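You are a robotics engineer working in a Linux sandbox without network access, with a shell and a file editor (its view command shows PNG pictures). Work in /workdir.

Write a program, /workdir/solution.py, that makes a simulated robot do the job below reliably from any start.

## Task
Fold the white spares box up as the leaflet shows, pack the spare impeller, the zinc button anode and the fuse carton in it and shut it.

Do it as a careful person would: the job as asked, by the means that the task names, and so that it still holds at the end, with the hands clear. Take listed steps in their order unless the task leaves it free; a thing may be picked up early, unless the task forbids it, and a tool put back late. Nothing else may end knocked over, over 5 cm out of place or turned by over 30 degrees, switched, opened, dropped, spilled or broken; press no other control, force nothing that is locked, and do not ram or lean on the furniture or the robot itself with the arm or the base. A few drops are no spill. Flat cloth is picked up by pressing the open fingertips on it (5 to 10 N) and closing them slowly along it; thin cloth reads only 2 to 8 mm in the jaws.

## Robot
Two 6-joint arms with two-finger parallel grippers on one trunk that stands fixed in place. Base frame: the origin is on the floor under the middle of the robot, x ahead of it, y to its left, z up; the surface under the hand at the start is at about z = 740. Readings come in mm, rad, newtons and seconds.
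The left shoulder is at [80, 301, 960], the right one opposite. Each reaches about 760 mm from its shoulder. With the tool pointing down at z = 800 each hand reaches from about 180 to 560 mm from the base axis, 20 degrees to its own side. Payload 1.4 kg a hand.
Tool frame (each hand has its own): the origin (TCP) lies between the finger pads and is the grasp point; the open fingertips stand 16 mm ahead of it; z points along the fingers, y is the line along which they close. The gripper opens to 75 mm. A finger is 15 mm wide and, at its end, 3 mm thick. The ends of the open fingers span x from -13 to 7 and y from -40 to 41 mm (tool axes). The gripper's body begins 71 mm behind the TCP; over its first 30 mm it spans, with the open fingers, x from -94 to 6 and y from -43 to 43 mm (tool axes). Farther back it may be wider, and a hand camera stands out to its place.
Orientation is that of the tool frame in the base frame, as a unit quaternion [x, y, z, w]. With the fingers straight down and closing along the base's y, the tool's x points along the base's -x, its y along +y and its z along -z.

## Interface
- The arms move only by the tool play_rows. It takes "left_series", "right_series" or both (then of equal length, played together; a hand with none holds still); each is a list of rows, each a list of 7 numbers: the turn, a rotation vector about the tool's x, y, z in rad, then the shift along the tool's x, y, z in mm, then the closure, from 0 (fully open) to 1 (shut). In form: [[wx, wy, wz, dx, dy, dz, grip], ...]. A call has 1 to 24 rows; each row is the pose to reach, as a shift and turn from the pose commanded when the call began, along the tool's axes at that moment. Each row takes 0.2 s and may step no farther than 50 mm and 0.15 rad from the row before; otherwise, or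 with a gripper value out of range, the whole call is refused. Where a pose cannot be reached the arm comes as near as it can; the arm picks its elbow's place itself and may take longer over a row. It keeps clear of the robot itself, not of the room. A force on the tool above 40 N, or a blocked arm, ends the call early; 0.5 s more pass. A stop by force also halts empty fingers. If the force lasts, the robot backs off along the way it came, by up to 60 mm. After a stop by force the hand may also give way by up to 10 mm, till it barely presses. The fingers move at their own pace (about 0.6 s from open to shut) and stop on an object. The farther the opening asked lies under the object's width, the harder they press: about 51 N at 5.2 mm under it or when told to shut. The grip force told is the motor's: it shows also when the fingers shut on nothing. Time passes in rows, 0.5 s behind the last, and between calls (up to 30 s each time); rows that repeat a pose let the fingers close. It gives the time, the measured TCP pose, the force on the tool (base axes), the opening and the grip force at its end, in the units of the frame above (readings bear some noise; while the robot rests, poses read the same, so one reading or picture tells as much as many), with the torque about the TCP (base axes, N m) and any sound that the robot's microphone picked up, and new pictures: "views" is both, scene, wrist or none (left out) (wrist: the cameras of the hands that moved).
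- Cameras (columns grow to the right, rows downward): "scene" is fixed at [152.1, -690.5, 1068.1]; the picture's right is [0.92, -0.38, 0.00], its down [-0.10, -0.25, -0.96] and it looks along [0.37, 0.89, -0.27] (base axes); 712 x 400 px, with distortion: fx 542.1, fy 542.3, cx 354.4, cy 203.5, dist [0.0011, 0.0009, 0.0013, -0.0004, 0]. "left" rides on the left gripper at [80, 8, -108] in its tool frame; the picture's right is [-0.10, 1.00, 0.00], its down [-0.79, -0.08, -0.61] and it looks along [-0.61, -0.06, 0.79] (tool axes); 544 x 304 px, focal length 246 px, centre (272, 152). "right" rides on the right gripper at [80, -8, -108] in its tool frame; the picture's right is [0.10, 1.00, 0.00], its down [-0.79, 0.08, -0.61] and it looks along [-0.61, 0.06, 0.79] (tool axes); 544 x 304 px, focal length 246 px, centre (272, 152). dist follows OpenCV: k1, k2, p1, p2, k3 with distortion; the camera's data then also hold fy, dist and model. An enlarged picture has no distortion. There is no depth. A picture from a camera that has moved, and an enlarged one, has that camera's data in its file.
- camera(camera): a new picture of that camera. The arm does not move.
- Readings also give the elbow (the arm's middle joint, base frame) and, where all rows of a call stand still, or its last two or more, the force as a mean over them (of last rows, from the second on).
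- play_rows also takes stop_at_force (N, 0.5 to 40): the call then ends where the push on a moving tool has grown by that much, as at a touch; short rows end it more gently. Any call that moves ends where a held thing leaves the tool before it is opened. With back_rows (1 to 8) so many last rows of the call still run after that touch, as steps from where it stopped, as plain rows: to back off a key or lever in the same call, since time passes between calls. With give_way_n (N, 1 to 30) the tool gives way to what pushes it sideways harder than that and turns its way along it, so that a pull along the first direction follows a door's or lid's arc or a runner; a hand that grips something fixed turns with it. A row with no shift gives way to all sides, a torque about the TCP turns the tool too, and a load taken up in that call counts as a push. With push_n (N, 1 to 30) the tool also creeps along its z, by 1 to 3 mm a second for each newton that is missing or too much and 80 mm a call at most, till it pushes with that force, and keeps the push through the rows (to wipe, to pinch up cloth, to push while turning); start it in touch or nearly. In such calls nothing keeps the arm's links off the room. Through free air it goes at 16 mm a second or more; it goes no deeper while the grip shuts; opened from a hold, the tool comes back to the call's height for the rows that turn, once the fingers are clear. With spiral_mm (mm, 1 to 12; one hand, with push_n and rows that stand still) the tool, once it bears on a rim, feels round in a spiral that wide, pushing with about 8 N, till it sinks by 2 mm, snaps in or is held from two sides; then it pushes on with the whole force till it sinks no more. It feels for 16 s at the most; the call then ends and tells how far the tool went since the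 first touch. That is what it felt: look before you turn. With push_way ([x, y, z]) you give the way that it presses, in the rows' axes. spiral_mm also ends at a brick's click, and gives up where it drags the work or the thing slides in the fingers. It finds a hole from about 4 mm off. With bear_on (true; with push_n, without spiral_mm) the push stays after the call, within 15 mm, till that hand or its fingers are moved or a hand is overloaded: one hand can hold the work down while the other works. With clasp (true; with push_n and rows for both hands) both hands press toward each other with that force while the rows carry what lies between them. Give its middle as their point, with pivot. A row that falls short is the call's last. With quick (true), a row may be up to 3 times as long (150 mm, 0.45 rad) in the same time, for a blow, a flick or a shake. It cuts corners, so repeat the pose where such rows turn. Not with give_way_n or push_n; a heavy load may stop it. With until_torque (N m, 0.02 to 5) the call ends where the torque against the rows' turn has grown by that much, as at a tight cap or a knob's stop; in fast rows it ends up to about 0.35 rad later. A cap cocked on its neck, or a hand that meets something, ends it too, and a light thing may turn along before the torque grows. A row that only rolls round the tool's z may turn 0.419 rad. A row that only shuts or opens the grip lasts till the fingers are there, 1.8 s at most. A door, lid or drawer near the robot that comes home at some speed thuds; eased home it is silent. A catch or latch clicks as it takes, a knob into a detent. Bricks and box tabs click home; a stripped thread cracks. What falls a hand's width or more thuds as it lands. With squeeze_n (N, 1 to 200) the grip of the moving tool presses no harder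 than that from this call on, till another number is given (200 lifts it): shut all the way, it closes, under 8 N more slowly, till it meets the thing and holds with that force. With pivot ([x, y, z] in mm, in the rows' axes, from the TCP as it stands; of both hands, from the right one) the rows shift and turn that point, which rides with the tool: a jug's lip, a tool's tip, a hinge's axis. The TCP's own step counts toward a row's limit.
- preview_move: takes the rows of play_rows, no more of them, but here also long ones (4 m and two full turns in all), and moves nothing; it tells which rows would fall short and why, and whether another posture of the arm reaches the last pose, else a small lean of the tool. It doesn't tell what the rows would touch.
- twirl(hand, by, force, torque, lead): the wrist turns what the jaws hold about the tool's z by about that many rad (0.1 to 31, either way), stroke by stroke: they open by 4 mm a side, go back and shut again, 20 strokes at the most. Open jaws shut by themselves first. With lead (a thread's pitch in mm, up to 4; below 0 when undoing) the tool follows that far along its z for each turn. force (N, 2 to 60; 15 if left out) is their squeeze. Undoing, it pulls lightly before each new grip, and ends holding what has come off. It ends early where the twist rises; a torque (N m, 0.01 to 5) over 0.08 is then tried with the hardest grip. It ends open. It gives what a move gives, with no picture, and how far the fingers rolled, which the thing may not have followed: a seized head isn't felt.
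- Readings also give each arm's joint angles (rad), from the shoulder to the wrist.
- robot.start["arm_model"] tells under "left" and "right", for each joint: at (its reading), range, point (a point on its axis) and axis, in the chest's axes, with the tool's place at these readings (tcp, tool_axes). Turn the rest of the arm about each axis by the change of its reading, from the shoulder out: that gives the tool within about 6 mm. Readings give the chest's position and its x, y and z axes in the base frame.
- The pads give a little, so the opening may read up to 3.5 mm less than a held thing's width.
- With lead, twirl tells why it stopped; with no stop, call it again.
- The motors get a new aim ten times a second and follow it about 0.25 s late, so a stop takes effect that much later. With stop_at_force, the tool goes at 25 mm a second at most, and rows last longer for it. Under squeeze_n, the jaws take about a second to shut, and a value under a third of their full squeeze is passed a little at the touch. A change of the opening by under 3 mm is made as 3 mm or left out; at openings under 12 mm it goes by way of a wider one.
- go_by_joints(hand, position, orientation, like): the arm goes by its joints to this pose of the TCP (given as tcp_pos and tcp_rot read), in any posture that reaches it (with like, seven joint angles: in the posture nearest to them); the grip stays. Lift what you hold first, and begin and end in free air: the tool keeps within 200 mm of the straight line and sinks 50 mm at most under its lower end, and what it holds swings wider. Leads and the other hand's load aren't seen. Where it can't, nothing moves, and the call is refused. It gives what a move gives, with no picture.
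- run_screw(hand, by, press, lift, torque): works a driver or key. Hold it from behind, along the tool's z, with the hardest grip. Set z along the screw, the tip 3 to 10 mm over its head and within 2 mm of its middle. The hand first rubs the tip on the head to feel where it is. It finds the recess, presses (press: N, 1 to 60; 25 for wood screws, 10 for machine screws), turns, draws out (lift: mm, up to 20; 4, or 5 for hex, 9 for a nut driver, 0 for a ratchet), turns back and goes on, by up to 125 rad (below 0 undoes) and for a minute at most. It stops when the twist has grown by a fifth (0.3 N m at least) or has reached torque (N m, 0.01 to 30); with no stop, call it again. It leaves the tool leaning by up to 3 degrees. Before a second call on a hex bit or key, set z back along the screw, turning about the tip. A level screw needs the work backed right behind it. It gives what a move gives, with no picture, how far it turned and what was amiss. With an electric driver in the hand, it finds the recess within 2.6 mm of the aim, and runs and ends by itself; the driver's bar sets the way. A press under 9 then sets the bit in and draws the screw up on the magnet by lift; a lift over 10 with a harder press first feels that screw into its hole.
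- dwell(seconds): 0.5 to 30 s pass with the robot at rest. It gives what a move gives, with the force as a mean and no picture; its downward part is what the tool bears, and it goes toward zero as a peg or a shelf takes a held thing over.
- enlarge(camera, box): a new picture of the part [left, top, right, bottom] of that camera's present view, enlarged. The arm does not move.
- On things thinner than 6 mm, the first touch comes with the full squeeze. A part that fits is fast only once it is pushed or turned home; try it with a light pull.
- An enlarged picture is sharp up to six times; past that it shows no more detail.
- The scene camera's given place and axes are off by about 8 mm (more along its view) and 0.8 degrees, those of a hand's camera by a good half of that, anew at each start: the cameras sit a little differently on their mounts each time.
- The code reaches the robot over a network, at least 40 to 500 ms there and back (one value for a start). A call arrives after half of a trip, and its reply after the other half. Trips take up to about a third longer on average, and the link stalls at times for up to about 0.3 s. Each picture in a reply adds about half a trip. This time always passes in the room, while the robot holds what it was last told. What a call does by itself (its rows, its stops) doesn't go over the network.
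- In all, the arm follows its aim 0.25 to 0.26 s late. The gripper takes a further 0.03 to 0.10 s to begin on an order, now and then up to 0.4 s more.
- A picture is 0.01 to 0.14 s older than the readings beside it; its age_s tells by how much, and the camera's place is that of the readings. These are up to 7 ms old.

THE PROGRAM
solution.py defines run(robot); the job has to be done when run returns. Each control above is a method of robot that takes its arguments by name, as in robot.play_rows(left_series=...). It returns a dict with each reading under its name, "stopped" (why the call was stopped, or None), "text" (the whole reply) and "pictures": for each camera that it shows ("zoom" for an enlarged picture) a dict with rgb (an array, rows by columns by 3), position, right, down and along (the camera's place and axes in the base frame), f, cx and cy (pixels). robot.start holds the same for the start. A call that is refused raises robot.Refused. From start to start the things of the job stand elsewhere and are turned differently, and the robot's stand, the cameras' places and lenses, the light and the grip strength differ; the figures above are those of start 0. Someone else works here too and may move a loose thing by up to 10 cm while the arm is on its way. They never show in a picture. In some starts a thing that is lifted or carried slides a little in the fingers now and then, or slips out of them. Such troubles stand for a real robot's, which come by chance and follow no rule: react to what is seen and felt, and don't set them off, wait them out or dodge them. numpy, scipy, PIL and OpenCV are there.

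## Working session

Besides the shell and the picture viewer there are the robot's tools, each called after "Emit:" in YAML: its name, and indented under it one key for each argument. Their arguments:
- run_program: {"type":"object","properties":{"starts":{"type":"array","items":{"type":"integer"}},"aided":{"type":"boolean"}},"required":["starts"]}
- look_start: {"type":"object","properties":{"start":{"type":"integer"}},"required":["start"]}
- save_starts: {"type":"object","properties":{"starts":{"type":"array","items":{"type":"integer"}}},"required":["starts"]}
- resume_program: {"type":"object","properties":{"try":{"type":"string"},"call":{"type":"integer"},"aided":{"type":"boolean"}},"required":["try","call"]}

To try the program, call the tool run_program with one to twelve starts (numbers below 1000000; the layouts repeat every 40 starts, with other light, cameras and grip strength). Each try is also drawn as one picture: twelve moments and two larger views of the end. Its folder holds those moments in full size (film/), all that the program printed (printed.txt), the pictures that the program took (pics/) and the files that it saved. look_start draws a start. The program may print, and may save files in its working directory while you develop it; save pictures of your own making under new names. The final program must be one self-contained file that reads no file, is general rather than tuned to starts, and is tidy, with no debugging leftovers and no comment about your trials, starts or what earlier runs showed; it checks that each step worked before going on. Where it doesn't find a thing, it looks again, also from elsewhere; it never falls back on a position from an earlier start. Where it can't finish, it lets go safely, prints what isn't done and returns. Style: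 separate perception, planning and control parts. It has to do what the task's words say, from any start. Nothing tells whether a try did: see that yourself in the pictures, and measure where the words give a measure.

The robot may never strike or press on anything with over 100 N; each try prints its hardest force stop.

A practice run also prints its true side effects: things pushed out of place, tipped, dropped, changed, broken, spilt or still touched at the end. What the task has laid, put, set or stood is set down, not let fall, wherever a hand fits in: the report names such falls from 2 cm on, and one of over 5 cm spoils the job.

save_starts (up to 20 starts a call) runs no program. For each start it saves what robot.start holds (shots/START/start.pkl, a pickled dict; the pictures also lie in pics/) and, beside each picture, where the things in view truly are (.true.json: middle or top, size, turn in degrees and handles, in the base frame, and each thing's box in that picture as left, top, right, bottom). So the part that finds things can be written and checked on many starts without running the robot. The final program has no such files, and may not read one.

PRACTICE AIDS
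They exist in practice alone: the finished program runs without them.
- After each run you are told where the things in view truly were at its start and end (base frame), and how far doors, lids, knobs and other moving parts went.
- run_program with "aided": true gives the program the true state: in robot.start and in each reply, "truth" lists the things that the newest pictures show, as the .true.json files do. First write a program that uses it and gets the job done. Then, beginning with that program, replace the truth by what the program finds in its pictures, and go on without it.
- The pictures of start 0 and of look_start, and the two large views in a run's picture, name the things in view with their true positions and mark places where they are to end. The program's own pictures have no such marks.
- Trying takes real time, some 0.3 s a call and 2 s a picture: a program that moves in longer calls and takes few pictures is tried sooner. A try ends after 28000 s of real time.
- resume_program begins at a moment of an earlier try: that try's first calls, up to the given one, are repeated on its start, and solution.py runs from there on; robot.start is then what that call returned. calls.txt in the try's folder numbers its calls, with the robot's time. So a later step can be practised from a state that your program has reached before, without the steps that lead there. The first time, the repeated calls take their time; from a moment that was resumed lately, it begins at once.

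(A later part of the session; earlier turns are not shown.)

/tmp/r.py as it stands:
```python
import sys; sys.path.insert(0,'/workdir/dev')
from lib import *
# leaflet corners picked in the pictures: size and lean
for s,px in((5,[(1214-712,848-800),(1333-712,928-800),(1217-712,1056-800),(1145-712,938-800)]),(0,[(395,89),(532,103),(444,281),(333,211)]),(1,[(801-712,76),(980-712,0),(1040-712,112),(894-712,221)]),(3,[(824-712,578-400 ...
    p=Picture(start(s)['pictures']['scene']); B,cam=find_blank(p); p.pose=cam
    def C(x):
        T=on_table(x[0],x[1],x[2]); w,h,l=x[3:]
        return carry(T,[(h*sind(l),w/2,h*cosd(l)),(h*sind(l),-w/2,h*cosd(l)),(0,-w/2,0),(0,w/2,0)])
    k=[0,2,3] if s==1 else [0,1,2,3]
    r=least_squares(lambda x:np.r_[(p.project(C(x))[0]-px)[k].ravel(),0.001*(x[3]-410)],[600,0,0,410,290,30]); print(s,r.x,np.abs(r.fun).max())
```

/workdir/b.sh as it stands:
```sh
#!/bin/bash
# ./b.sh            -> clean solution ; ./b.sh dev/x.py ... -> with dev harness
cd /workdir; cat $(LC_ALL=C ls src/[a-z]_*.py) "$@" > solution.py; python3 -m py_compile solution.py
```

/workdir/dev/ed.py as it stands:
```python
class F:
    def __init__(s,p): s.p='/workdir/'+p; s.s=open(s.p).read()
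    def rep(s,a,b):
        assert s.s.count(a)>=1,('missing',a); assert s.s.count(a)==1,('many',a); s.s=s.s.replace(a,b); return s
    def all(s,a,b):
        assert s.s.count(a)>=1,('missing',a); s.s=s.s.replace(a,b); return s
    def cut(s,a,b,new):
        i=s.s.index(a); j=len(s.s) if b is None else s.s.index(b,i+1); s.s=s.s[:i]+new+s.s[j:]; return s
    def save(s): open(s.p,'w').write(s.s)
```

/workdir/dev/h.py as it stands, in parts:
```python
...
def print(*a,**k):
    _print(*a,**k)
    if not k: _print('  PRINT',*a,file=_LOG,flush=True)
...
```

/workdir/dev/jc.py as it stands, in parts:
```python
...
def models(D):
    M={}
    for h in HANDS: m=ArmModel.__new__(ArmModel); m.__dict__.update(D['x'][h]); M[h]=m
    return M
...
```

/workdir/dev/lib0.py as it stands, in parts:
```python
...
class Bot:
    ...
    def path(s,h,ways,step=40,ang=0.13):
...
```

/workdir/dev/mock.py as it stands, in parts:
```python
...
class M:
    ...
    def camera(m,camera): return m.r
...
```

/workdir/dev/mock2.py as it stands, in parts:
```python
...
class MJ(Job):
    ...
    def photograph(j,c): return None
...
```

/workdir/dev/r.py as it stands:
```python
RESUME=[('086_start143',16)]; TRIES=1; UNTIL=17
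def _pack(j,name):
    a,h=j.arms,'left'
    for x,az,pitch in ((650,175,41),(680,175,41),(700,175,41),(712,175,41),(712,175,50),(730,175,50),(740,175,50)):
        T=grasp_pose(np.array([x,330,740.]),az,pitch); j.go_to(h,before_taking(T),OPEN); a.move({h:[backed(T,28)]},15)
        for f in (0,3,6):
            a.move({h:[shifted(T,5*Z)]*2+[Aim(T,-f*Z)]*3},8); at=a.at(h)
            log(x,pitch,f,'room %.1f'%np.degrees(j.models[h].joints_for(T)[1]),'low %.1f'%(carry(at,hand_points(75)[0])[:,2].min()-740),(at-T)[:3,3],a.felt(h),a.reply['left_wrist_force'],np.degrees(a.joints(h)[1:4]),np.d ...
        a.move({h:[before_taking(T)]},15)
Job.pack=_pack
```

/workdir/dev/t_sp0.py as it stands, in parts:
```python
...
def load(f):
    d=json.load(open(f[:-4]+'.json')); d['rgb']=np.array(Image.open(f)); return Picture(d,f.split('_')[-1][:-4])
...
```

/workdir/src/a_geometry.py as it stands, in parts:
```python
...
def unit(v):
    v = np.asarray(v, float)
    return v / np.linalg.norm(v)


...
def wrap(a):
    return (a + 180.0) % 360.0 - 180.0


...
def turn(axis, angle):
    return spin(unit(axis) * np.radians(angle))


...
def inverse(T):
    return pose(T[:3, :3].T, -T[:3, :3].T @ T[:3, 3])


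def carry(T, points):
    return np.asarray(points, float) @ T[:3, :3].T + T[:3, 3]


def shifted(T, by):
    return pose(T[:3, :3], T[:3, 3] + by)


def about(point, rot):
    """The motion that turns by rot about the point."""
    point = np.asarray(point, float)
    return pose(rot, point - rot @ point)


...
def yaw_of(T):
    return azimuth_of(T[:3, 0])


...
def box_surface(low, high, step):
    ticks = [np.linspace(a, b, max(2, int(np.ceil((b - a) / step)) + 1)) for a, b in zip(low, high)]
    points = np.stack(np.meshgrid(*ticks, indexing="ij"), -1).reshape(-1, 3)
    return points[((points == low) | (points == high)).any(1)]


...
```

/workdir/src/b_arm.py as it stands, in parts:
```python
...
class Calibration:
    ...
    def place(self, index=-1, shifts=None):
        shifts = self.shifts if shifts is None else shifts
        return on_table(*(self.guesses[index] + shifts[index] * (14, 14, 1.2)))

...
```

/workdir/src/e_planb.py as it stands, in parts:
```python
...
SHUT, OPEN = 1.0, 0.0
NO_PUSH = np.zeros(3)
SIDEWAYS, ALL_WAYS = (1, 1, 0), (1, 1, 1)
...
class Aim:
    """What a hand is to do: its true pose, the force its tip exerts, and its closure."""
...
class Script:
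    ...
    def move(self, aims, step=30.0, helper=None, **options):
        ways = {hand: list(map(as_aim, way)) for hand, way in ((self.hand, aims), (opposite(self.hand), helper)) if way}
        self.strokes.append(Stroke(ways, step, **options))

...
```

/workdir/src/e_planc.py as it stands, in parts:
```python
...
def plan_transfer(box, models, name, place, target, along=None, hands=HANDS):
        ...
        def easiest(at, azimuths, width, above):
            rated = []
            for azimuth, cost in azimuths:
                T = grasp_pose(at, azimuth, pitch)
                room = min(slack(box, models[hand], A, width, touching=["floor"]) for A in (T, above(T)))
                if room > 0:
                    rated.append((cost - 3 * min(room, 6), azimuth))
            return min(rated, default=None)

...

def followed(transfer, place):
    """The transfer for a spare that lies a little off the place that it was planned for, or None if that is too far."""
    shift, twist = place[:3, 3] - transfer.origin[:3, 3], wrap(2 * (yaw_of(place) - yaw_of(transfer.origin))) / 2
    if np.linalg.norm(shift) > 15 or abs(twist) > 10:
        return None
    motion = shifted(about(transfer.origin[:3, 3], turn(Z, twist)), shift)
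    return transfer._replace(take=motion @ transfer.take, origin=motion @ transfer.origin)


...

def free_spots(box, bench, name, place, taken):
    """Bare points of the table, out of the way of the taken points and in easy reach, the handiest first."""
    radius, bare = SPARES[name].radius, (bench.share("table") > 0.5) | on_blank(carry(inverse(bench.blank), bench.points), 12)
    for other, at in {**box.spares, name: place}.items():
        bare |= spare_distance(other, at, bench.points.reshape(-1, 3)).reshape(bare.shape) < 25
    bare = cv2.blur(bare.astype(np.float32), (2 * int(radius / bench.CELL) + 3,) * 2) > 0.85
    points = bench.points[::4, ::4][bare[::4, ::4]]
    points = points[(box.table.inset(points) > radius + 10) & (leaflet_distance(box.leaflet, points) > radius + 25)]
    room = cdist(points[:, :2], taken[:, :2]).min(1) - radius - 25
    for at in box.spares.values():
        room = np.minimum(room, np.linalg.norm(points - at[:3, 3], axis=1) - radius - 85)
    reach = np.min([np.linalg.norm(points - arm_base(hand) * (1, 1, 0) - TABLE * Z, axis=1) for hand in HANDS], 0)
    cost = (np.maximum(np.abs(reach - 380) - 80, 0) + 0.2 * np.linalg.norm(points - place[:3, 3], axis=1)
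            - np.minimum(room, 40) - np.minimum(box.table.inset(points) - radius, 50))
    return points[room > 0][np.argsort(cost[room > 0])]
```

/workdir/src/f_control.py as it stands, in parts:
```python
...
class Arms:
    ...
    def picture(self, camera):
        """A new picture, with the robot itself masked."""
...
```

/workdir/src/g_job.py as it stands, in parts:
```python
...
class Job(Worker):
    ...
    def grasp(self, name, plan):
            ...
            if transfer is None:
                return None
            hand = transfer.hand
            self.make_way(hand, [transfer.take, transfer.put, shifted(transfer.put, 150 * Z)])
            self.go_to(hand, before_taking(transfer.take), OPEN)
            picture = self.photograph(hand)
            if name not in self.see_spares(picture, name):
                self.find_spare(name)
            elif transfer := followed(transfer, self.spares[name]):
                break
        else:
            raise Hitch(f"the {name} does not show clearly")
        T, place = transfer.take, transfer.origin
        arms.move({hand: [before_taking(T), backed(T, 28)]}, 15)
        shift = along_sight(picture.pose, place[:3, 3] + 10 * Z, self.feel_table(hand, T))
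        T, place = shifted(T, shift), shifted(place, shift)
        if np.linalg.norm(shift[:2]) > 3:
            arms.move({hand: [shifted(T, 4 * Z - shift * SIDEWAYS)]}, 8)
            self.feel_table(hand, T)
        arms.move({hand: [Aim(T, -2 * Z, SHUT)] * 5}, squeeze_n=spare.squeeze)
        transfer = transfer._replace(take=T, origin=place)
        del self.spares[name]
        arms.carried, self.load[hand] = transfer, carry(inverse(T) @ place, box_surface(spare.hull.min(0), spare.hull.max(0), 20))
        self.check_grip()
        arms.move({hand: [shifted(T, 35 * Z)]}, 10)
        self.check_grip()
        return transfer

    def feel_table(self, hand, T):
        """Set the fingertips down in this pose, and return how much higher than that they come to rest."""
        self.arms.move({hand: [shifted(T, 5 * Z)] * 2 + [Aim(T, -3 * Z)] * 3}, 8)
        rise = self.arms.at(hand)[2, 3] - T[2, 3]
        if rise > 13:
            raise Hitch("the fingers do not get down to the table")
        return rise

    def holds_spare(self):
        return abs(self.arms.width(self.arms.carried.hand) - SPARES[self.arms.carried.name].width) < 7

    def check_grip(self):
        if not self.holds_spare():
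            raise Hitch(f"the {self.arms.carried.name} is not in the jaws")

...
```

```bash
cd /workdir; cat runs/088_start143/log.txt | cut -c1-200 | head -70; grep -n "SPARES = " -A14 src/*.py | cut -c1-220; sed -n 95,157p src/d_seeb.py
```

```text
resumed /workdir/runs/086_start143/stage16.pkl.gz
  sites tray (400,60,180.0)=24 | lid (372,20,180.0)=24 | wing+ (456,140,180.0)=24 | wing- (456,140,168.0)=24 | flap (456,140,-174.0)=24 | shut (414,120,-174.0)=24
STAGE 17 pack the anode call 437 clock 1232 15:28:41
  spares 439 l anode(717,237,0.0) err[-1.1  0.5]
  grasp anode 439 None
  spares 441 l anode(718,237,0.0) err[-0.6  0.5]
  spares 446 l anode(700,242,0.0) err[-18.6   5.5]
  spares 451 l anode(712,238,0.0) err[-5.6  1.5]
   felt table 453 [ -9.5  -5.8 -14.3] [-3.1  0.9  1.9]
  PRINT A try failed, as the fingers do not get down to the table
  look 458 l1 (417,124,-172.9) mis 0.77 d0.8  [1s] err(1.3,0.3,0.1) 
  spares 460 l anode(716,236,0.0) err[-2.1 -0. ]
  grasp anode 460 None
  spares 462 l anode(717,234,0.0) err[-1.1 -2. ]
  spares 466 l anode(714,241,0.0) err[-4.1  4.5]
   felt table 468 [-4.   0.4 -2.2] [ 1.1 -0.7 -3. ]
   felt table 470 [-4.4  1.   0.9] [ 2.2 -1.  -4. ]
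  grasp anode 472 ('left', '(713,241,149.3)', 50, '->', '(492,398,-167.2)', 46.9)
  glance 476 mis 0.77 [0. 0.]
  PRINT A try failed, as the anode had to be moved first
  look 481 l1 (417,122,-173.5) mis 1.01 d0.8  [1s] err(1.7,2.4,-0.4) 
  spares 483 l anode(505,402,0.0) err[0.3 2.2]
  spares 488 l anode(509,400,0.0) err[4.3 1.2]
   felt table 490 [-0.4 -2.4  0. ] [-0.7  0.1 -2.1]
  grasp anode 492 ('left', '(506,400,-167.2)', 0, '->', '(452,156,96.5)', 46.9)
  glance 497 mis 1.29 [4.7 0.6]
  look 501 l1 (420,126,-172.8) mis 0.85 d0.8  [1s] err(-1.4,-2.1,0.3) 
  saved 17 501
STAGE 18 pack the carton call 501 clock 1338 15:29:33
  spares 503 r carton(507,-401,54.8) err[ 2.  -2.3]
  spares 510 r carton(507,-401,54.0) err[ 2.  -2.3]
   felt table 512 [-3.2 -1.2 -1.7] [ 1.5  0.5 -5.7]
  PRINT A try failed, as the carton is not in the jaws
  look 517 l1 (417,122,-173.2) mis 0.92 d0.8  [1s] err(2.2,2.3,-0.1) 
  spares 519 r carton(512,-405,53.2) err[ 2.  -3.3]
  spares 523 r carton(512,-404,52.5) err[ 2.  -2.3]
   felt table 525 [-3.  -0.1 -1.5] [ 0.6  0.2 -4.6]
  PRINT A try failed, as the carton is not in the jaws
  look 530 l1 (417,121,-173.5) mis 0.90 d0.9  [1s] err(1.5,2.6,-0.5) 
  spares 532 r carton(512,-404,54.0) err[ 1.  -1.7]
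  spares 538 r carton(513,-404,51.8) err[ 2.  -1.2]
   felt table 540 [-3.3 -0.1 -1.7] [ 0.8  0.2 -4.8]
  grasp carton 542 ('right', '(510,-407,-128.2)', 20, '->', '(415,90,-173.5)', 44.9)
  glance 548 mis 1.22 [4.4 1.2]
  look 552 r1 (417,125,-172.6) mis 0.77 d0.8  [2s] err(1.2,-1.1,0.4) 
  saved 18 552
src/c_box.py:163:SPARES = {"impeller": Spare(drum(24, 24, 22), "dark", 26, 49, 20, (-38, 27)),
src/c_box.py-164-          "anode": Spare(drum(23, 19, 20) + 2 * Z, "grey", 24, 47, 40, (38, 27)),
src/c_box.py-165-          "carton": Spare(box_surface((-37.5, -22.5, 0), (37.5, 22.5, 20), 80), "yellow", 44, 45, 14, (0, -31))}
            within = (x > 20 - near) & (x < 400 - near)
            found.append((score - 3 * abs(yaw), yaw, -near, -limit(-y, within, 250 - y0)[1], limit(y, within, 250 + y0)[1]))
        return Table(*max(found)[1:])


def closed(mask, size):
    """The mask with its gaps up to this size filled."""
    return cv2.morphologyEx(mask.astype(np.float32), cv2.MORPH_CLOSE, cv2.getStructuringElement(cv2.MORPH_ELLIPSE, (int(size) | 1,) * 2))


def spot_spares(picture, masked):
    """Where the spares seem to lie in a picture: {name: (score, place)}; masked pixels tell nothing."""
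    cell, low = 4.0, np.array([-160.0, -850.0])
    grid = np.stack(np.meshgrid(np.arange(255), np.arange(425), indexing="ij"), -1) * cell + low
    points = np.concatenate([grid, np.full(grid.shape[:2] + (1,), TABLE + 12)], -1)
    rays = points - picture.pose[:3, 3]
    pixels = picture.project(points)[0]
    seen = picture.shows(points) & (sample(masked, pixels) == 0) & (-rays[..., 2] > 0.3 * np.linalg.norm(rays, axis=-1))
    radius = np.hypot(*np.meshgrid(*[np.arange(-18, 19) * cell] * 2))

    def mean(image, inner, outer):
        kernel = ((radius >= inner) & (radius <= outer)).astype(np.float32)
        return cv2.filter2D((image * seen).astype(np.float32), -1, kernel / kernel.sum(), borderType=cv2.BORDER_CONSTANT)

    plan = {name: sample(image.astype(np.float32), pixels) for name, image in picture.classes.items()}
    other, found, plan["dark"] = 1 - plan["table"], {}, closed(plan["dark"] * seen, 5)
    far = np.min([np.linalg.norm(grid - arm_base(hand)[:2], axis=-1) for hand in HANDS], 0) > 700
    for name, (_, colour, *_) in SPARES.items():
        if name == "carton":
            score = np.minimum(2.5 * mean(plan[colour], 0, 30), mean(other, 0, 22)) - 2.5 * mean(other, 56, 70)
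        else:
            score = mean(plan[colour], 0, 19) - 2.5 * mean(other, 42, 56)
        score -= 1.5 * np.maximum(0, 0.6 - mean(plan["table"], 44, 66)) + far
        i = np.unravel_index(score.argmax(), score.shape)
        if score[i] > 0.45:
            found[name] = float(score[i]), on_table(*grid[i], 0)
    return found


def fit_spare(picture, masked, name, place):
    """Fit a spare's hull to its blot on the table: (the part of the hull that the blot fills, place)."""
    hull, zoom = SPARES[name].hull, 2
    corners = picture.project(carry(place, drum(52 if name == "carton" else 36, 52 if name == "carton" else 36, 22)))[0]
    low, high = np.clip([corners.min(0), corners.max(0) + 1], 0, picture.size).astype(int)
    window = np.s_[low[1]:high[1], low[0]:high[0]]
    blot = ~picture.classes["table"][window] & (masked[window] == 0) & (picture.covered([carry(place, 1.4 * drum(38, 38, 16))], 0)[window] > 0)
    blot = cv2.resize(blot.astype(np.float32), None, fx=zoom, fy=zoom)
    if name == "impeller":
        blot = closed(blot, 0.5 * (high - low).mean())
    blot = cv2.GaussianBlur(blot, (0, 0), 0.08 * (high - low).mean())

    def filled(x):
        pixels = (picture.project(carry(on_table(*x), hull))[0] - low + 0.5) * zoom - 0.5
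        outline = cv2.convexHull(np.round(8 * pixels).astype(np.int32))
        shape = cv2.fillConvexPoly(np.zeros(blot.shape, np.uint8), outline, 255, cv2.LINE_AA, 3) / 255.0
        return float((blot * shape).sum() / max(shape.sum(), cv2.contourArea(outline) / 64))

    x = max((np.array([*place[:2, 3], yaw]) for yaw in (range(0, 180, 12) if name == "carton" else [0])), key=filled)
    moves = np.vstack([np.zeros(3)] + [s * e for e in np.diag([1, 1, 1.5])[:3 if name == "carton" else 2] for s in (1, -1)])
    for step in (4, 4, 2, 2, 2, 1, 1, 1, 1, 0.5, 0.5, 0.5):
        x = max(x + step * moves, key=filled)
    return filled(x), on_table(*x)
```

```bash
cd /workdir; ls runs/088_start143 | head -30; sed -n '1,3p' runs/088_start143/calls.txt | cut -c1-250; grep -n -E "^ *(51[1-5]|54[0-2])\b" runs/088_start143/calls.txt | cut -c1-300; cat dev/lib.py; cat > /tmp/a.py <<'E'
import sys; sys.path.insert(0,'dev')
from lib import *
S=pickle.load(open('runs/088_start143/sent.pkl','rb'))
for c,d,hs in S:
    if c in (452,453,454,455,511,512,513,514,515,524,525,526,527,540,541,542):
        for h in hs:
            at,goal,f,w,push,F=d[h]; print(c,h,(at-goal)[:3,3].round(1),'z',round(goal[2,3],1),'az',round(np.degrees(np.arctan2(at[1,0],at[0,0])),1),'pitch',round(np.degrees(np.arccos(-at[2,2])),1),f.round(1),round(w,1),push,F)
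E
python3 /tmp/a.py
```

```text
calls.txt
film
film.png
log.txt
look0458.pkl.gz
look0481.pkl.gz
look0501.pkl.gz
look0517.pkl.gz
look0530.pkl.gz
look0552.pkl.gz
pics
printed.txt
sent.pkl
solution.py
spare0439.pkl.gz
spare0441.pkl.gz
spare0446.pkl.gz
spare0451.pkl.gz
spare0460.pkl.gz
spare0462.pkl.gz
spare0466.pkl.gz
spare0483.pkl.gz
spare0488.pkl.gz
spare0503.pkl.gz
spare0510.pkl.gz
spare0519.pkl.gz
spare0523.pkl.gz
spare0532.pkl.gz
spare0538.pkl.gz
stage17.pkl.gz
1 3.0 s play_rows
2 6.8 s play_rows
3 6.9 s camera
511:511 1357.8 s play_rows
512:512 1360.0 s play_rows
513:513 1361.6 s play_rows
514:514 1364.3 s play_rows
515:515 1368.8 s play_rows
540:540 1421.5 s play_rows
541:541 1424.0 s play_rows
542:542 1425.7 s play_rows
import sys,pickle,json,glob,os,numpy as np,cv2
_G={'__name__':'sol'}; exec(compile(''.join(open(f).read() for f in sorted(glob.glob('/workdir/src/[a-z]_*.py'))),'src','exec'),_G); globals().update({k:v for k,v in _G.items() if not k.startswith('__')})
np.set_printoptions(precision=2,suppress=True,linewidth=200)
def start(s): return pickle.load(open(f'/workdir/shots/{s}/start.pkl','rb'))
def things(s):
    T={}
    for f in glob.glob(f'/workdir/shots/{s}/pics/*.true.json'):
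        for t in json.load(open(f))['things']: T[t['name'].replace('white spares box','').strip()]=t
    return T
def loadpic(f):
    c=json.load(open(f.replace('.png','.json'))); c['rgb']=cv2.imread(f)[:,:,::-1]; return Picture(c,os.path.basename(f)[4:-4])
import types as _t,gzip
_m=_t.ModuleType('sol'); _m.__dict__.update(_G); sys.modules['sol']=_m
class Truth: pass
_m.Truth=Truth
for _k,_v in list(_G.items()):
    if isinstance(_v,type) and not _v.__module__.startswith(('scipy','numpy')): _v.__module__='sol'
def stage(run,k): return pickle.load(gzip.open(f'/workdir/runs/{run}/stage{k:02d}.pkl.gz'))
def rec(f): return pickle.load(gzip.open(f))
452 left [-2.2 -3.3  0.3] z 778.5 az 175.2 pitch 40.7 [ 0.3  0.4 -0.5] 75.0 [0. 0. 0.] [-7.9  0.7  0.3]
453 left [ -8.9  -5.9 -14.3] z 757.4 az 175.2 pitch 38.9 [-3.1  0.9  1.9] 75.0 [ 0.  0. -3.] [ 0.6 -0.2  2.9]
454 left [ 5.9 -4.9 19.5] z 747.1 az 175.4 pitch 42.8 [ 0.3  0.2 -1.7] 75.0 [0. 0. 0.] [-2.   0.   5.1]
455 left [ 5.8 -4.3 23.1] z 743.6 az 175.2 pitch 42.8 [ 1.4 -0.1 -5.7] 74.8 [ 0.  0. -3.] [-4.2  0.   7.5]
511 right [ 0.2 -1.4 -4.4] z 784.5 az -126.8 pitch 19.4 [ 0.7  0.1 -1.6] 74.8 [0. 0. 0.] [-0.5 -0.6  0.9]
512 right [-3.  -1.3 -1.7] z 758.2 az -126.9 pitch 18.5 [ 1.5  0.5 -5.7] 74.8 [ 0.  0. -3.] [-2.6  0.6  5. ]
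513 right [ 0.4 -3.6 -0.6] z 756.5 az -126.6 pitch 18.7 [ 1.1  0.7 -4.1] 53.5 [ 0.  0. -2.] [ 0.7 -0.4  3.6]
514 right [ 0.1 -1.7 -2.9] z 798.4 az -127.3 pitch 17.9 [-0.2  0.5  2.5] 75.0 [0. 0. 0.] [-1.1  0.3 -1. ]
515 right [-1.  -1.8 -1.5] z 1030.6 az 125.9 pitch 3.0 [ 0.2  0.1 -0.1] 75.0 [0. 0. 0.] [ 1.2 -0.9 -0.3]
524 right [-0.2  3.1 -1.9] z 784.5 az -127.6 pitch 19.9 [-0.  -0.2 -0.7] 75.0 [0. 0. 0.] [ 0.5 -0.4  0.9]
525 right [-2.7 -0.2 -1.5] z 758.2 az -128.1 pitch 19.4 [ 0.6  0.2 -4.6] 74.8 [ 0.  0. -3.] [ 0.1 -0.4  3.7]
526 right [-1.4 -2.3  0.9] z 756.7 az -128.0 pitch 19.1 [ 0.6  0.5 -3.5] 54.1 [ 0.  0. -2.] [ 1.2 -0.7  1. ]
527 right [1.  0.4 1.6] z 800.1 az -128.3 pitch 19.1 [-0.2  0.1  1.3] 75.0 [0. 0. 0.] [-0.3  0.7  0.3]
540 right [-3.  -0.2 -1.6] z 758.2 az -128.7 pitch 19.3 [ 0.8  0.2 -4.8] 74.8 [ 0.  0. -3.] [-1.1  0.6  5.1]
541 right [ 0.6 -1.7  0.6] z 756.5 az -128.7 pitch 19.1 [ 0.8  0.5 -3.9] 44.9 [ 0.  0. -2.] [ 4.4 -1.4  3.5]
542 right [-0.7  0.7 -3.4] z 791.5 az -128.8 pitch 19.0 [-0.3  0.2  2.6] 44.9 [0. 0. 0.] [-5.3  0.9  0.2]
```

```bash
cd /workdir; cat > /tmp/e.py <<'E'
import sys; sys.path.insert(0,'dev')
from ed import F
F('src/e_planc.py').rep('''rated.append((cost - 3 * min(room, 6), azimuth))''','''rated.append((cost - 2.5 * min(room, 6) - 0.5 * min(room, 24), azimuth))''').cut('def followed(','def free_spots(','''def sight_line(camera, point):
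    """The level direction from a camera to a point of the table, how steeply it looks down (tangent),
    and how well it can judge the distance: 0 at a grazing angle, 1 from above."""
    ray = point - camera[:3, 3]
    slope = -ray[2] / np.linalg.norm(ray[:2])
    return unit(ray * SIDEWAYS), slope, np.clip(3 * (slope - 0.35), 0, 1)


def followed(transfer, place, camera):
    """The transfer for a spare that is seen a little off the place that it was planned for, or None if that is too far."""
    shift, twist = place[:3, 3] - transfer.origin[:3, 3], wrap(2 * (yaw_of(place) - yaw_of(transfer.origin))) / 2
    ahead, _, trust = sight_line(camera, place[:3, 3])
    if np.linalg.norm(shift) > 25 - 10 * trust or abs(twist) > 20 - 10 * trust:
        return None
    motion = shifted(about(transfer.origin[:3, 3], turn(Z, trust * twist)), shift - (1 - trust) * (shift @ ahead) * ahead)
    return transfer._replace(take=motion @ transfer.take, origin=motion @ transfer.origin)


def along_sight(camera, point, rise):
    """The shift of a point seen from this camera, if what it lies on turns out to be higher by so much."""
    ahead, slope, trust = sight_line(camera, point)
    return rise * (Z - trust * ahead / slope)


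''').save()
F('src/g_job.py').rep('followed(transfer, self.spares[name])','followed(transfer, self.spares[name], picture.pose)').rep('''        arms.move({hand: [Aim(T, -2 * Z, SHUT)] * 5}, squeeze_n=spare.squeeze)
        transfer = transfer._replace(take=T, origin=place)
        del self.spares[name]
        arms.carried, self.load[hand] = transfer, carry(inverse(T) @ place, box_surface(spare.hull.min(0), spare.hull.max(0), 20))
        self.check_grip()
''','''        low = Aim(T, -2 * Z) if name == "anode" else Aim(shifted(T, 2 * Z))
        arms.move({hand: [low, low._replace(grip=SHUT)] + [low] * 5}, squeeze_n=spare.squeeze)
        transfer = transfer._replace(take=T, origin=place)
        del self.spares[name]
        arms.carried, self.load[hand] = transfer, carry(inverse(T) @ place, box_surface(spare.hull.min(0), spare.hull.max(0), 20))
        if not self.holds_spare():
            arms.move({hand: [shifted(T, 5 * Z)] * 6})
        self.check_grip()
''').rep('''        return rise

''','''        return max(rise, -5.0)

''').save()
E
python3 /tmp/e.py; grep -n "^Aim\|class Aim\|def as_aim" -A4 src/*.py | head -20; cat dev/mock2.py | head -70
```

```text
src/e_planb.py:18:class Aim:
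src/e_planb.py-19-    """What a hand is to do: its true pose, the force its tip exerts, and its closure."""
src/e_planb.py-20-
src/e_planb.py-21-    def __init__(self, T, push=NO_PUSH, grip=None):
src/e_planb.py-22-        self.T, self.push, self.grip = T, np.asarray(push, float), grip
--
src/e_planb.py:25:def as_aim(aim):
src/e_planb.py-26-    return aim if isinstance(aim, Aim) else Aim(aim)
src/e_planb.py-27-
src/e_planb.py-28-
src/e_planb.py-29-# ways: {hand: aims}; step: mm a row; free: a way through free air; reads: what the jaws must read afterwards;
"""kinematic dry run with true perception: python3 dev/mock2.py LAYOUT..."""
import sys,pickle,os,json,time,numpy as np
os.makedirs('/tmp/mock',exist_ok=True); os.chdir('/tmp/mock'); sys.path.insert(0,'/workdir/dev')
from lib import *
from lib import _G
L=pickle.load(open('/workdir/layouts.pkl','rb'))
REAL=pickle.load(open('/workdir/real.pkl','rb')) if os.path.exists('/workdir/real.pkl') else {}
class Refused(Exception): pass
class M:
    Refused=Refused
    def __init__(m,st): m.start=st; m.r=dict(st); m.aim={h:forward(h,joints_read(h,st)) for h in HANDS}; m.calls=0; m.w=None
    def put(m,h,T):
        q,room=solve_arm(h,T); sg=SIDE[h]; m.aim[h]=T
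        m.r[h+'_joint angles']=[-sg*q[0],q[1],0,q[2],q[3],np.pi/2+sg*q[4],-sg*q[5]]; return room,q
    def play_rows(m,**k):
        m.r=dict(m.r,stopped=None,text=''); m.calls+=1
        for h in HANDS:
            rows=k.get(h+'_series')
            if rows:
                A=m.aim[h]; prev=A; assert len(rows)<=24
                for r in rows:
                    T=A@pose(spin(r[:3]),r[3:6]); d,a=gap(prev,T); prev=T
                    assert d<50 and a<8.59
                    m.put(h,T)
                m.r[h+'_grip_width']=75*(1-rows[-1][6])
        return m.r
    def dwell(m,seconds): return m.r
FULL=os.environ.get('FULL'); NOTE={}; CUR=['']
def note(k,v):
    k=CUR[0]+':'+k
    if v<NOTE.get(k,1e9): NOTE[k]=round(v)
_play=Arms.play
def play(a,series,**o):
    j=J[0]
    for h,rows in series.items():
        g=opposite(h)
        for i,(q,push,grip) in enumerate(rows):
            if i%3 and i<len(rows)-1: continue
            oth=a.model[g].tool(series[g][min(i,len(series[g])-1)][0]) if g in series else a.goal(g)
            c=j.clearances(h,a.model[h].tool(q),75*(1-grip),{},(oth,a.width(g))); c.pop('table'); c.pop('spares',0)
            c['joint']=np.degrees(min((q-JOINT_LOW).min(),(JOINT_HIGH-q).min()))
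            for k,v in c.items():
                if v<(-8 if k=='arm' else -2): note(k,v)
    _play(a,series,**o)
Arms.play=play; Arms.settle=lambda *a,**k:None
J=[None]
class MJ(Job):
    def survey(j,again):
        j.calibration=Calibration(j.models); d=L[j.s]; j.arms.play({h:[(PARK[h],NO_PUSH,OPEN)] for h in HANDS}); j.set_place(d['B'])
        if j.s in REAL: j.leaflet,j.table,j.spares=REAL[j.s][0],Table(*REAL[j.s][1]),dict(REAL[j.s][2])
        else:
            j.leaflet=d['L']; j.table=Table(*d['o']); T=things(j.s)
            for k,n in {'spare impeller':'impeller','zinc button anode':'anode','fuse carton':'carton'}.items(): j.spares[n]=on_table(*T[k]['centre'][:2],T[k].get('yaw',0))
        j.bench=Bench(j.place); j.bench.votes['all']+=5; j.bench.votes['table']+=5
        j.sites=plan_sites(j,j.models)
    def calibrate(j,*a): pass
    def look(j,hands,subject=(),doubt=1):
        h=hands[0]; j.otherwise={}
        if opposite(h) not in j.busy: j.park(opposite(h))
        q=j.box_view(j.models[h],j.arms.hands(),subject,[]) if FULL else j.plain_view(j.models[h],j.place[:3,3],320,j.arms.hands()[opposite(h)])
        if q is None: note('noview',0)
        else: j.travel(h,q)
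        j.seen=True
    def photograph(j,c): return None
    def see_spares(j,p,*x): return list(j.spares)
    def check_grip(j,*a): pass
    def box_picture(j,h): return None
    def travel(j,h,q,grip=None):
        Job.travel(j,h,q,grip)
        if j.tight<-3: note('route',j.tight)
```

```bash
cd /workdir; cat > /tmp/e.py <<'E'
import sys; sys.path.insert(0,'dev')
from ed import F
F('src/g_job.py').rep('''        low = Aim(T, -2 * Z) if name == "anode" else Aim(shifted(T, 2 * Z))
        arms.move({hand: [low, low._replace(grip=SHUT)] + [low] * 5}, squeeze_n=spare.squeeze)
''','''        low = (T, -2 * Z) if name == "anode" else (shifted(T, 2 * Z), NO_PUSH)  # the anode is a dome with a low rim
        arms.move({hand: [Aim(*low)] + [Aim(*low, SHUT)] * 6}, squeeze_n=spare.squeeze)
''').save()
E
python3 /tmp/e.py; sed -n 70,100p dev/mock2.py
```

```text
        if j.tight<-3: note('route',j.tight)
    def perform(j,s):
        s.strokes=[k._replace(reads=None) for k in s.strokes]; Job.perform(j,s); j.arms.clicks+=1
    def set_aside(j,name,taken):
        a=j.spares[name]; Job.set_aside(j,name,taken); j.moves.append(f"{name[0]}{a[:2,3].round().astype(int)}>{j.spares[name][:2,3].round().astype(int)}".replace(' ',','))
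_G['locate_box']=lambda *a:type('F',(),{'misfit':lambda s:9})()
for s in map(int,sys.argv[1:]):
    if L[s]['L'] is None and s not in REAL: print(s,'no leaflet'); continue
    r=M(start(s)); j=MJ(Arms(r)); j.s=s; j.moves=[]; J[0]=j; NOTE.clear(); t=time.time(); res='ok'
    try:
        for k,(what,act) in enumerate(j.stages()): CUR[0]=str(k); j.persist(act)
    except Trouble as e: res=f'TROUBLE {what}: {e}'
    except KeyError as e: res='nodata'
    print(s,res,f"{time.time()-t:.0f}s c{r.calls}",' '.join(f"{n[0]}{x.place[0,3]:.0f},{x.place[1,3]:.0f}={x.score:.0f}" for n,x in j.sites.items() if n=='tray' or x.score<8),*j.moves,NOTE,flush=True)
```

```bash
cd /workdir; python3 - <<'E'
import sys; sys.path.insert(0,'dev')
from ed import F
F('dev/mock2.py').rep("    def photograph(j,c): return None\n","    def photograph(j,c): return type('P',(),{'pose':j.arms.at(c)@j.models[c].mount})()\n    def feel_table(j,h,T): j.arms.move({h:[T]}); return 0.0\n    def holds_spare(j): return True\n").save()
E
echo "TRIES=4" > dev/r.py; ./b.sh dev/h.py dev/r.py; (timeout 500 python3 dev/mock2.py 23 33 1 2>&1 | cut -c1-250) & (timeout 500 python3 dev/mock2.py 24 38 39 2>&1 | cut -c1-250); wait
```

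```text
23 ok 15s c237 t400,20=24 {'3:arm': -15, '4:arm': -36, '5:arm': -30, '6:arm': -11, '7:arm': -20, '8:arm': -11, '9:arm': -25, '11:arm': -36, '12:arm': -17}
33 ok 19s c247 t400,40=24 c[,398,-371]>[,520,-380] {'3:arm': -18, '4:arm': -36, '5:arm': -30, '6:arm': -11, '7:arm': -20, '8:arm': -11, '9:arm': -25, '11:arm': -36, '12:arm': -17}
1 ok 18s c249 t400,40=24 c[,308,-288]>[,520,-340] {'3:arm': -18, '4:arm': -36, '5:arm': -30, '6:arm': -11, '7:arm': -20, '8:arm': -11, '9:arm': -25, '11:arm': -36, '12:arm': -17}
24 ok 18s c258 t400,20=24 c[597,-87]>[,600,-200] {'3:arm': -15, '4:arm': -36, '5:arm': -30, '6:arm': -11, '7:arm': -20, '8:arm': -11, '9:arm': -25, '11:arm': -36, '12:arm': -17}
38 ok 21s c247 t400,40=24 c[,466,-329]>[,460,-520] {'3:arm': -18, '4:arm': -36, '5:arm': -30, '6:arm': -11, '7:arm': -20, '8:arm': -11, '9:arm': -25, '11:arm': -36, '12:arm': -17}
39 ok 19s c256 t400,20=24 a[295,214]>[440,380] c[,413,-381]>[,500,-420] {'3:arm': -15, '4:arm': -36, '5:arm': -30, '6:arm': -11, '7:arm': -20, '8:arm': -11, '9:arm': -25, '11:arm': -36, '12:arm': -17}
```

Emit:
run_program:
  starts: [198,199,172,178,180,182,189,163,183,193,194,161]
  aided: true

```text
start 198: the program ran to its end; ended at 1425 s after 500 calls; force stops 0; side effects: none; picture: runs/090_start198/film.png
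truly, at the start (base frame, mm): white spares box middle [479.0, 147.0, 741.0], turned -166.0 degrees; spare impeller middle [325.0, 467.0, 751.0], turned 86.0 degrees; white spares box inside top [480.0, 145.0, 743.0], turned -166.0 degrees; zinc button anode middle [538.0, 502.0, 750.0], turned 51.0 degrees; fuse carton middle [466.0, -329.0, 750.0], turned -126.0 degrees; white spares box right back ear middle [385.0, 17.0, 741.0], turned to 0.0 degrees (shut 90.0, open 0.0); white spares box right side middle [360.0, 117.0, 741.0], turned to 0.0 degrees (shut 90.0, open 0.0); white spares box right lid wing middle [420.0, -79.0, 741.0], turned to 0.0 degrees (shut 90.0, open 0.0); white spares box right front ear middle [335.0, 216.0, 741.0], turned to -0.0 degrees (shut 90.0, open 0.0); white spares box inner wall middle [440.0, 304.0, 741.0], turned to -0.0 degrees (shut 90.0, open 0.0); white spares box wall top middle [447.0, 276.0, 741.0], turned to -0.0 degrees (shut 90.0, open 0.0); white spares box back wall middle [504.0, 46.0, 741.0], turned to -0.0 degrees (shut 90.0, open 0.0); white spares box front wall middle [454.0, 247.0, 741.0], turned to -0.0 degrees (shut 90.0, open 0.0); white spares box lid middle [528.0, -49.0, 741.0], turned to 0.0 degrees (shut 90.0, open 0.0); white spares box lid flap middle [551.0, -139.0, 741.0], turned to 0.0 degrees (shut 90.0, open 0.0); white spares box left front ear middle [574.0, 276.0, 741.0], turned to -0.0 degrees (shut 90.0, open 0.0)
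truly, at the end (base frame, mm): white spares box wall top middle [398.0, 204.0, 795.0], turned to 88.2 degrees (shut 90.0, open 0.0); white spares box front wall middle [397.0, 207.0, 768.0], turned to 89.5 degrees (shut 90.0, open 0.0); white spares box inner wall middle [398.0, 200.0, 769.0], turned to 91.0 degrees (shut 90.0, open 0.0); white spares box lid flap middle [398.0, 195.0, 774.0], turned to 87.8 degrees (shut 90.0, open 0.0)
truly, parts that move: white spares box right back ear turns from 90 (shut) to 0 (open) degrees: 0 at the start, -27.4 to 145.4 on the way, 89.4 at the end; white spares box right side turns from 90 (shut) to 0 (open) degrees: 0 at the start, 0 to 146.1 on the way, 89.4 at the end; white spares box right lid wing turns from 90 (shut) to 0 (open) degrees: 0 at the start, 0 to 149.9 on the way, 89.2 at the end; white spares box right front ear turns from 90 (shut) to 0 (open) degrees: -0 at the start, -27.9 to 145.3 on the way, 89.6 at the end; white spares box inner wall turns from 90 (shut) to 0 (open) degrees: -0 at the start, -0 to 109.9 on the way, 91 at the end; white spares box wall top turns from 90 (shut) to 0 (open) degrees: -0 at the start, -0 to 98 on the way, 88.2 at the end; white spares box back wall turns from 90 (shut) to 0 (open) degrees: -0 at the start, -0.8 to 90.5 on the way, 87.6 at the end; white spares box front wall turns from 90 (shut) to 0 (open) degrees: -0 at the start, -0.1 to 90.5 on the way, 89.5 at the end
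ALL DONE 498

start 199: the program ran to its end; ended at 1318 s after 463 calls; force stops 0; side effects: spares box is still touched; spares box roll is still touched; spares box inner is still touched; picture: runs/090_start199/film.png
truly, at the start (base frame, mm): white spares box middle [453.0, 8.0, 741.0], turned 154.0 degrees; spare impeller middle [296.0, 331.0, 751.0], turned 16.0 degrees; white spares box inside top [452.0, 7.0, 743.0], turned 154.0 degrees; zinc button anode middle [295.0, 214.0, 750.0], turned -43.0 degrees; fuse carton middle [413.0, -381.0, 750.0], turned -17.0 degrees; white spares box right front ear middle [386.0, 154.0, 741.0], turned to -0.0 degrees (shut 90.0, open 0.0); white spares box right lid wing middle [263.0, -128.0, 741.0], turned to 0.0 degrees (shut 90.0, open 0.0); white spares box lid middle [365.0, -173.0, 741.0], turned to 0.0 degrees (shut 90.0, open 0.0); white spares box right back ear middle [297.0, -31.0, 741.0], turned to 0.0 degrees (shut 90.0, open 0.0); white spares box right side middle [342.0, 61.0, 741.0], turned to 0.0 degrees (shut 90.0, open 0.0); white spares box back wall middle [408.0, -85.0, 741.0], turned to -0.0 degrees (shut 90.0, open 0.0); white spares box lid flap middle [325.0, -258.0, 741.0], turned to 0.0 degrees (shut 90.0, open 0.0); white spares box front wall middle [497.0, 101.0, 741.0], turned to -0.0 degrees (shut 90.0, open 0.0); white spares box wall top middle [510.0, 128.0, 741.0], turned to -0.0 degrees (shut 90.0, open 0.0); white spares box inner wall middle [523.0, 155.0, 741.0], turned to -0.0 degrees (shut 90.0, open 0.0); white spares box left lid wing middle [465.0, -225.0, 741.0], turned to 0.0 degrees (shut 90.0, open 0.0)
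truly, at the end (base frame, mm): white spares box middle [407.0, 14.0, 741.0], turned 168.0 degrees; spare impeller middle [296.0, 331.0, 751.0], turned 16.0 degrees; white spares box inside top [406.0, 12.0, 743.0], turned 168.0 degrees; zinc button anode middle [439.0, 374.0, 750.0], turned 13.0 degrees; white spares box front wall middle [426.0, 101.0, 765.0], turned to 60.7 degrees (shut 90.0, open 0.0); white spares box inner wall middle [423.0, 89.0, 796.0], turned to 91.8 degrees (shut 90.0, open 0.0); white spares box wall top middle [429.0, 114.0, 791.0], turned to 23.5 degrees (shut 90.0, open 0.0); white spares box back wall middle [385.0, -87.0, 742.0], turned to 0.3 degrees (shut 90.0, open 0.0); white spares box right front ear middle [356.0, 101.0, 769.0], turned to 86.5 degrees (shut 90.0, open 0.0); white spares box right back ear middle [324.0, -45.0, 769.0], turned to 86.9 degrees (shut 90.0, open 0.0); white spares box left back ear middle [457.0, -74.0, 769.0], turned to 86.3 degrees (shut 90.0, open 0.0); white spares box left front ear middle [489.0, 72.0, 769.0], turned to 86.5 degrees (shut 90.0, open 0.0); white spares box right side middle [311.0, 34.0, 768.0], turned to 87.4 degrees (shut 90.0, open 0.0); white spares box left side middle [502.0, -7.0, 768.0], turned to 87.5 degrees (shut 90.0, open 0.0); white spares box lid middle [364.0, -183.0, 742.0], turned to -0.3 degrees (shut 90.0, open 0.0); white spares box right lid wing middle [253.0, -162.0, 742.0], turned to 0.1 degrees (shut 90.0, open 0.0)
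truly, parts that move: white spares box right front ear turns from 90 (shut) to 0 (open) degrees: -0 at the start, -27.9 to 145 on the way, 86.5 at the end; white spares box right lid wing turns from 90 (shut) to 0 (open) degrees: 0 at the start, 0 to 0.2 on the way, 0.1 at the end; white spares box lid turns from 90 (shut) to 0 (open) degrees: 0 at the start, -0.5 to 0.3 on the way, -0.3 at the end; white spares box right back ear turns from 90 (shut) to 0 (open) degrees: 0 at the start, -27.2 to 146.1 on the way, 86.9 at the end; white spares box right side turns from 90 (shut) to 0 (open) degrees: 0 at the start, 0 to 146 on the way, 87.4 at the end; white spares box back wall turns from 90 (shut) to 0 (open) degrees: -0 at the start, -0.5 to 1.5 on the way, 0.3 at the end; white spares box lid flap turns from 90 (shut) to 0 (open) degrees: 0 at the start, 0 to 0.3 on the way, 0.1 at the end; white spares box front wall turns from 90 (shut) to 0 (open) degrees: -0 at the start, -0.1 to 90.5 on the way, 60.7 at the end
A try failed, as the left jaws read 15.1 mm where they should hold card
A try failed, as the left jaws read 40.3 mm where they should hold card
A try failed, as the left jaws read 48.9 mm where they should hold card
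A try failed, as the left jaws read 49.4 mm where they should hold card
FAILED lock the inner wall 463 Trouble('all tries have failed')

start 172: the program ran to its end; ended at 1504 s after 518 calls; force stops 0; side effects: none; picture: runs/090_start172/film.png
truly, at the start (base frame, mm): white spares box middle [394.0, 52.0, 741.0], turned 178.0 degrees; spare impeller middle [368.0, 318.0, 751.0], turned 151.0 degrees; white spares box inside top [394.0, 50.0, 743.0], turned 178.0 degrees; zinc button anode middle [454.0, 359.0, 750.0], turned 8.0 degrees; fuse carton middle [525.0, -412.0, 750.0], turned 80.0 degrees; white spares box right back ear middle [267.0, -46.0, 741.0], turned to 0.0 degrees (shut 90.0, open 0.0); white spares box inner wall middle [401.0, 214.0, 741.0], turned to -0.0 degrees (shut 90.0, open 0.0); white spares box right lid wing middle [274.0, -148.0, 741.0], turned to 0.0 degrees (shut 90.0, open 0.0); white spares box wall top middle [400.0, 185.0, 741.0], turned to -0.0 degrees (shut 90.0, open 0.0); white spares box right side middle [271.0, 57.0, 741.0], turned to 0.0 degrees (shut 90.0, open 0.0); white spares box back wall middle [390.0, -51.0, 741.0], turned to -0.0 degrees (shut 90.0, open 0.0); white spares box front wall middle [398.0, 155.0, 741.0], turned to -0.0 degrees (shut 90.0, open 0.0); white spares box right front ear middle [276.0, 159.0, 741.0], turned to -0.0 degrees (shut 90.0, open 0.0); white spares box lid middle [386.0, -149.0, 741.0], turned to 0.0 degrees (shut 90.0, open 0.0); white spares box lid flap middle [382.0, -243.0, 741.0], turned to 0.0 degrees (shut 90.0, open 0.0); white spares box left front ear middle [521.0, 149.0, 741.0], turned to -0.0 degrees (shut 90.0, open 0.0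)
truly, at the end (base frame, mm): 
truly, parts that move: white spares box right back ear turns from 90 (shut) to 0 (open) degrees: 0 at the start, -29.7 to 146.8 on the way, 89.5 at the end; white spares box inner wall turns from 90 (shut) to 0 (open) degrees: -0 at the start, -0 to 109.9 on the way, 90.7 at the end; white spares box right lid wing turns from 90 (shut) to 0 (open) degrees: 0 at the start, 0 to 149.7 on the way, 89.1 at the end; white spares box wall top turns from 90 (shut) to 0 (open) degrees: -0 at the start, -0 to 98.1 on the way, 88.5 at the end; white spares box right side turns from 90 (shut) to 0 (open) degrees: 0 at the start, 0 to 147.3 on the way, 89.5 at the end; white spares box back wall turns from 90 (shut) to 0 (open) degrees: -0 at the start, -0.8 to 90.5 on the way, 87.6 at the end; white spares box front wall turns from 90 (shut) to 0 (open) degrees: -0 at the start, -0.1 to 90.5 on the way, 89.5 at the end; white spares box right front ear turns from 90 (shut) to 0 (open) degrees: -0 at the start, -30.9 to 145.5 on the way, 89.6 at the end
ALL DONE 517

start 178: the program ran to its end; ended at 1528 s after 500 calls; force stops 0; side effects: none; picture: runs/090_start178/film.png
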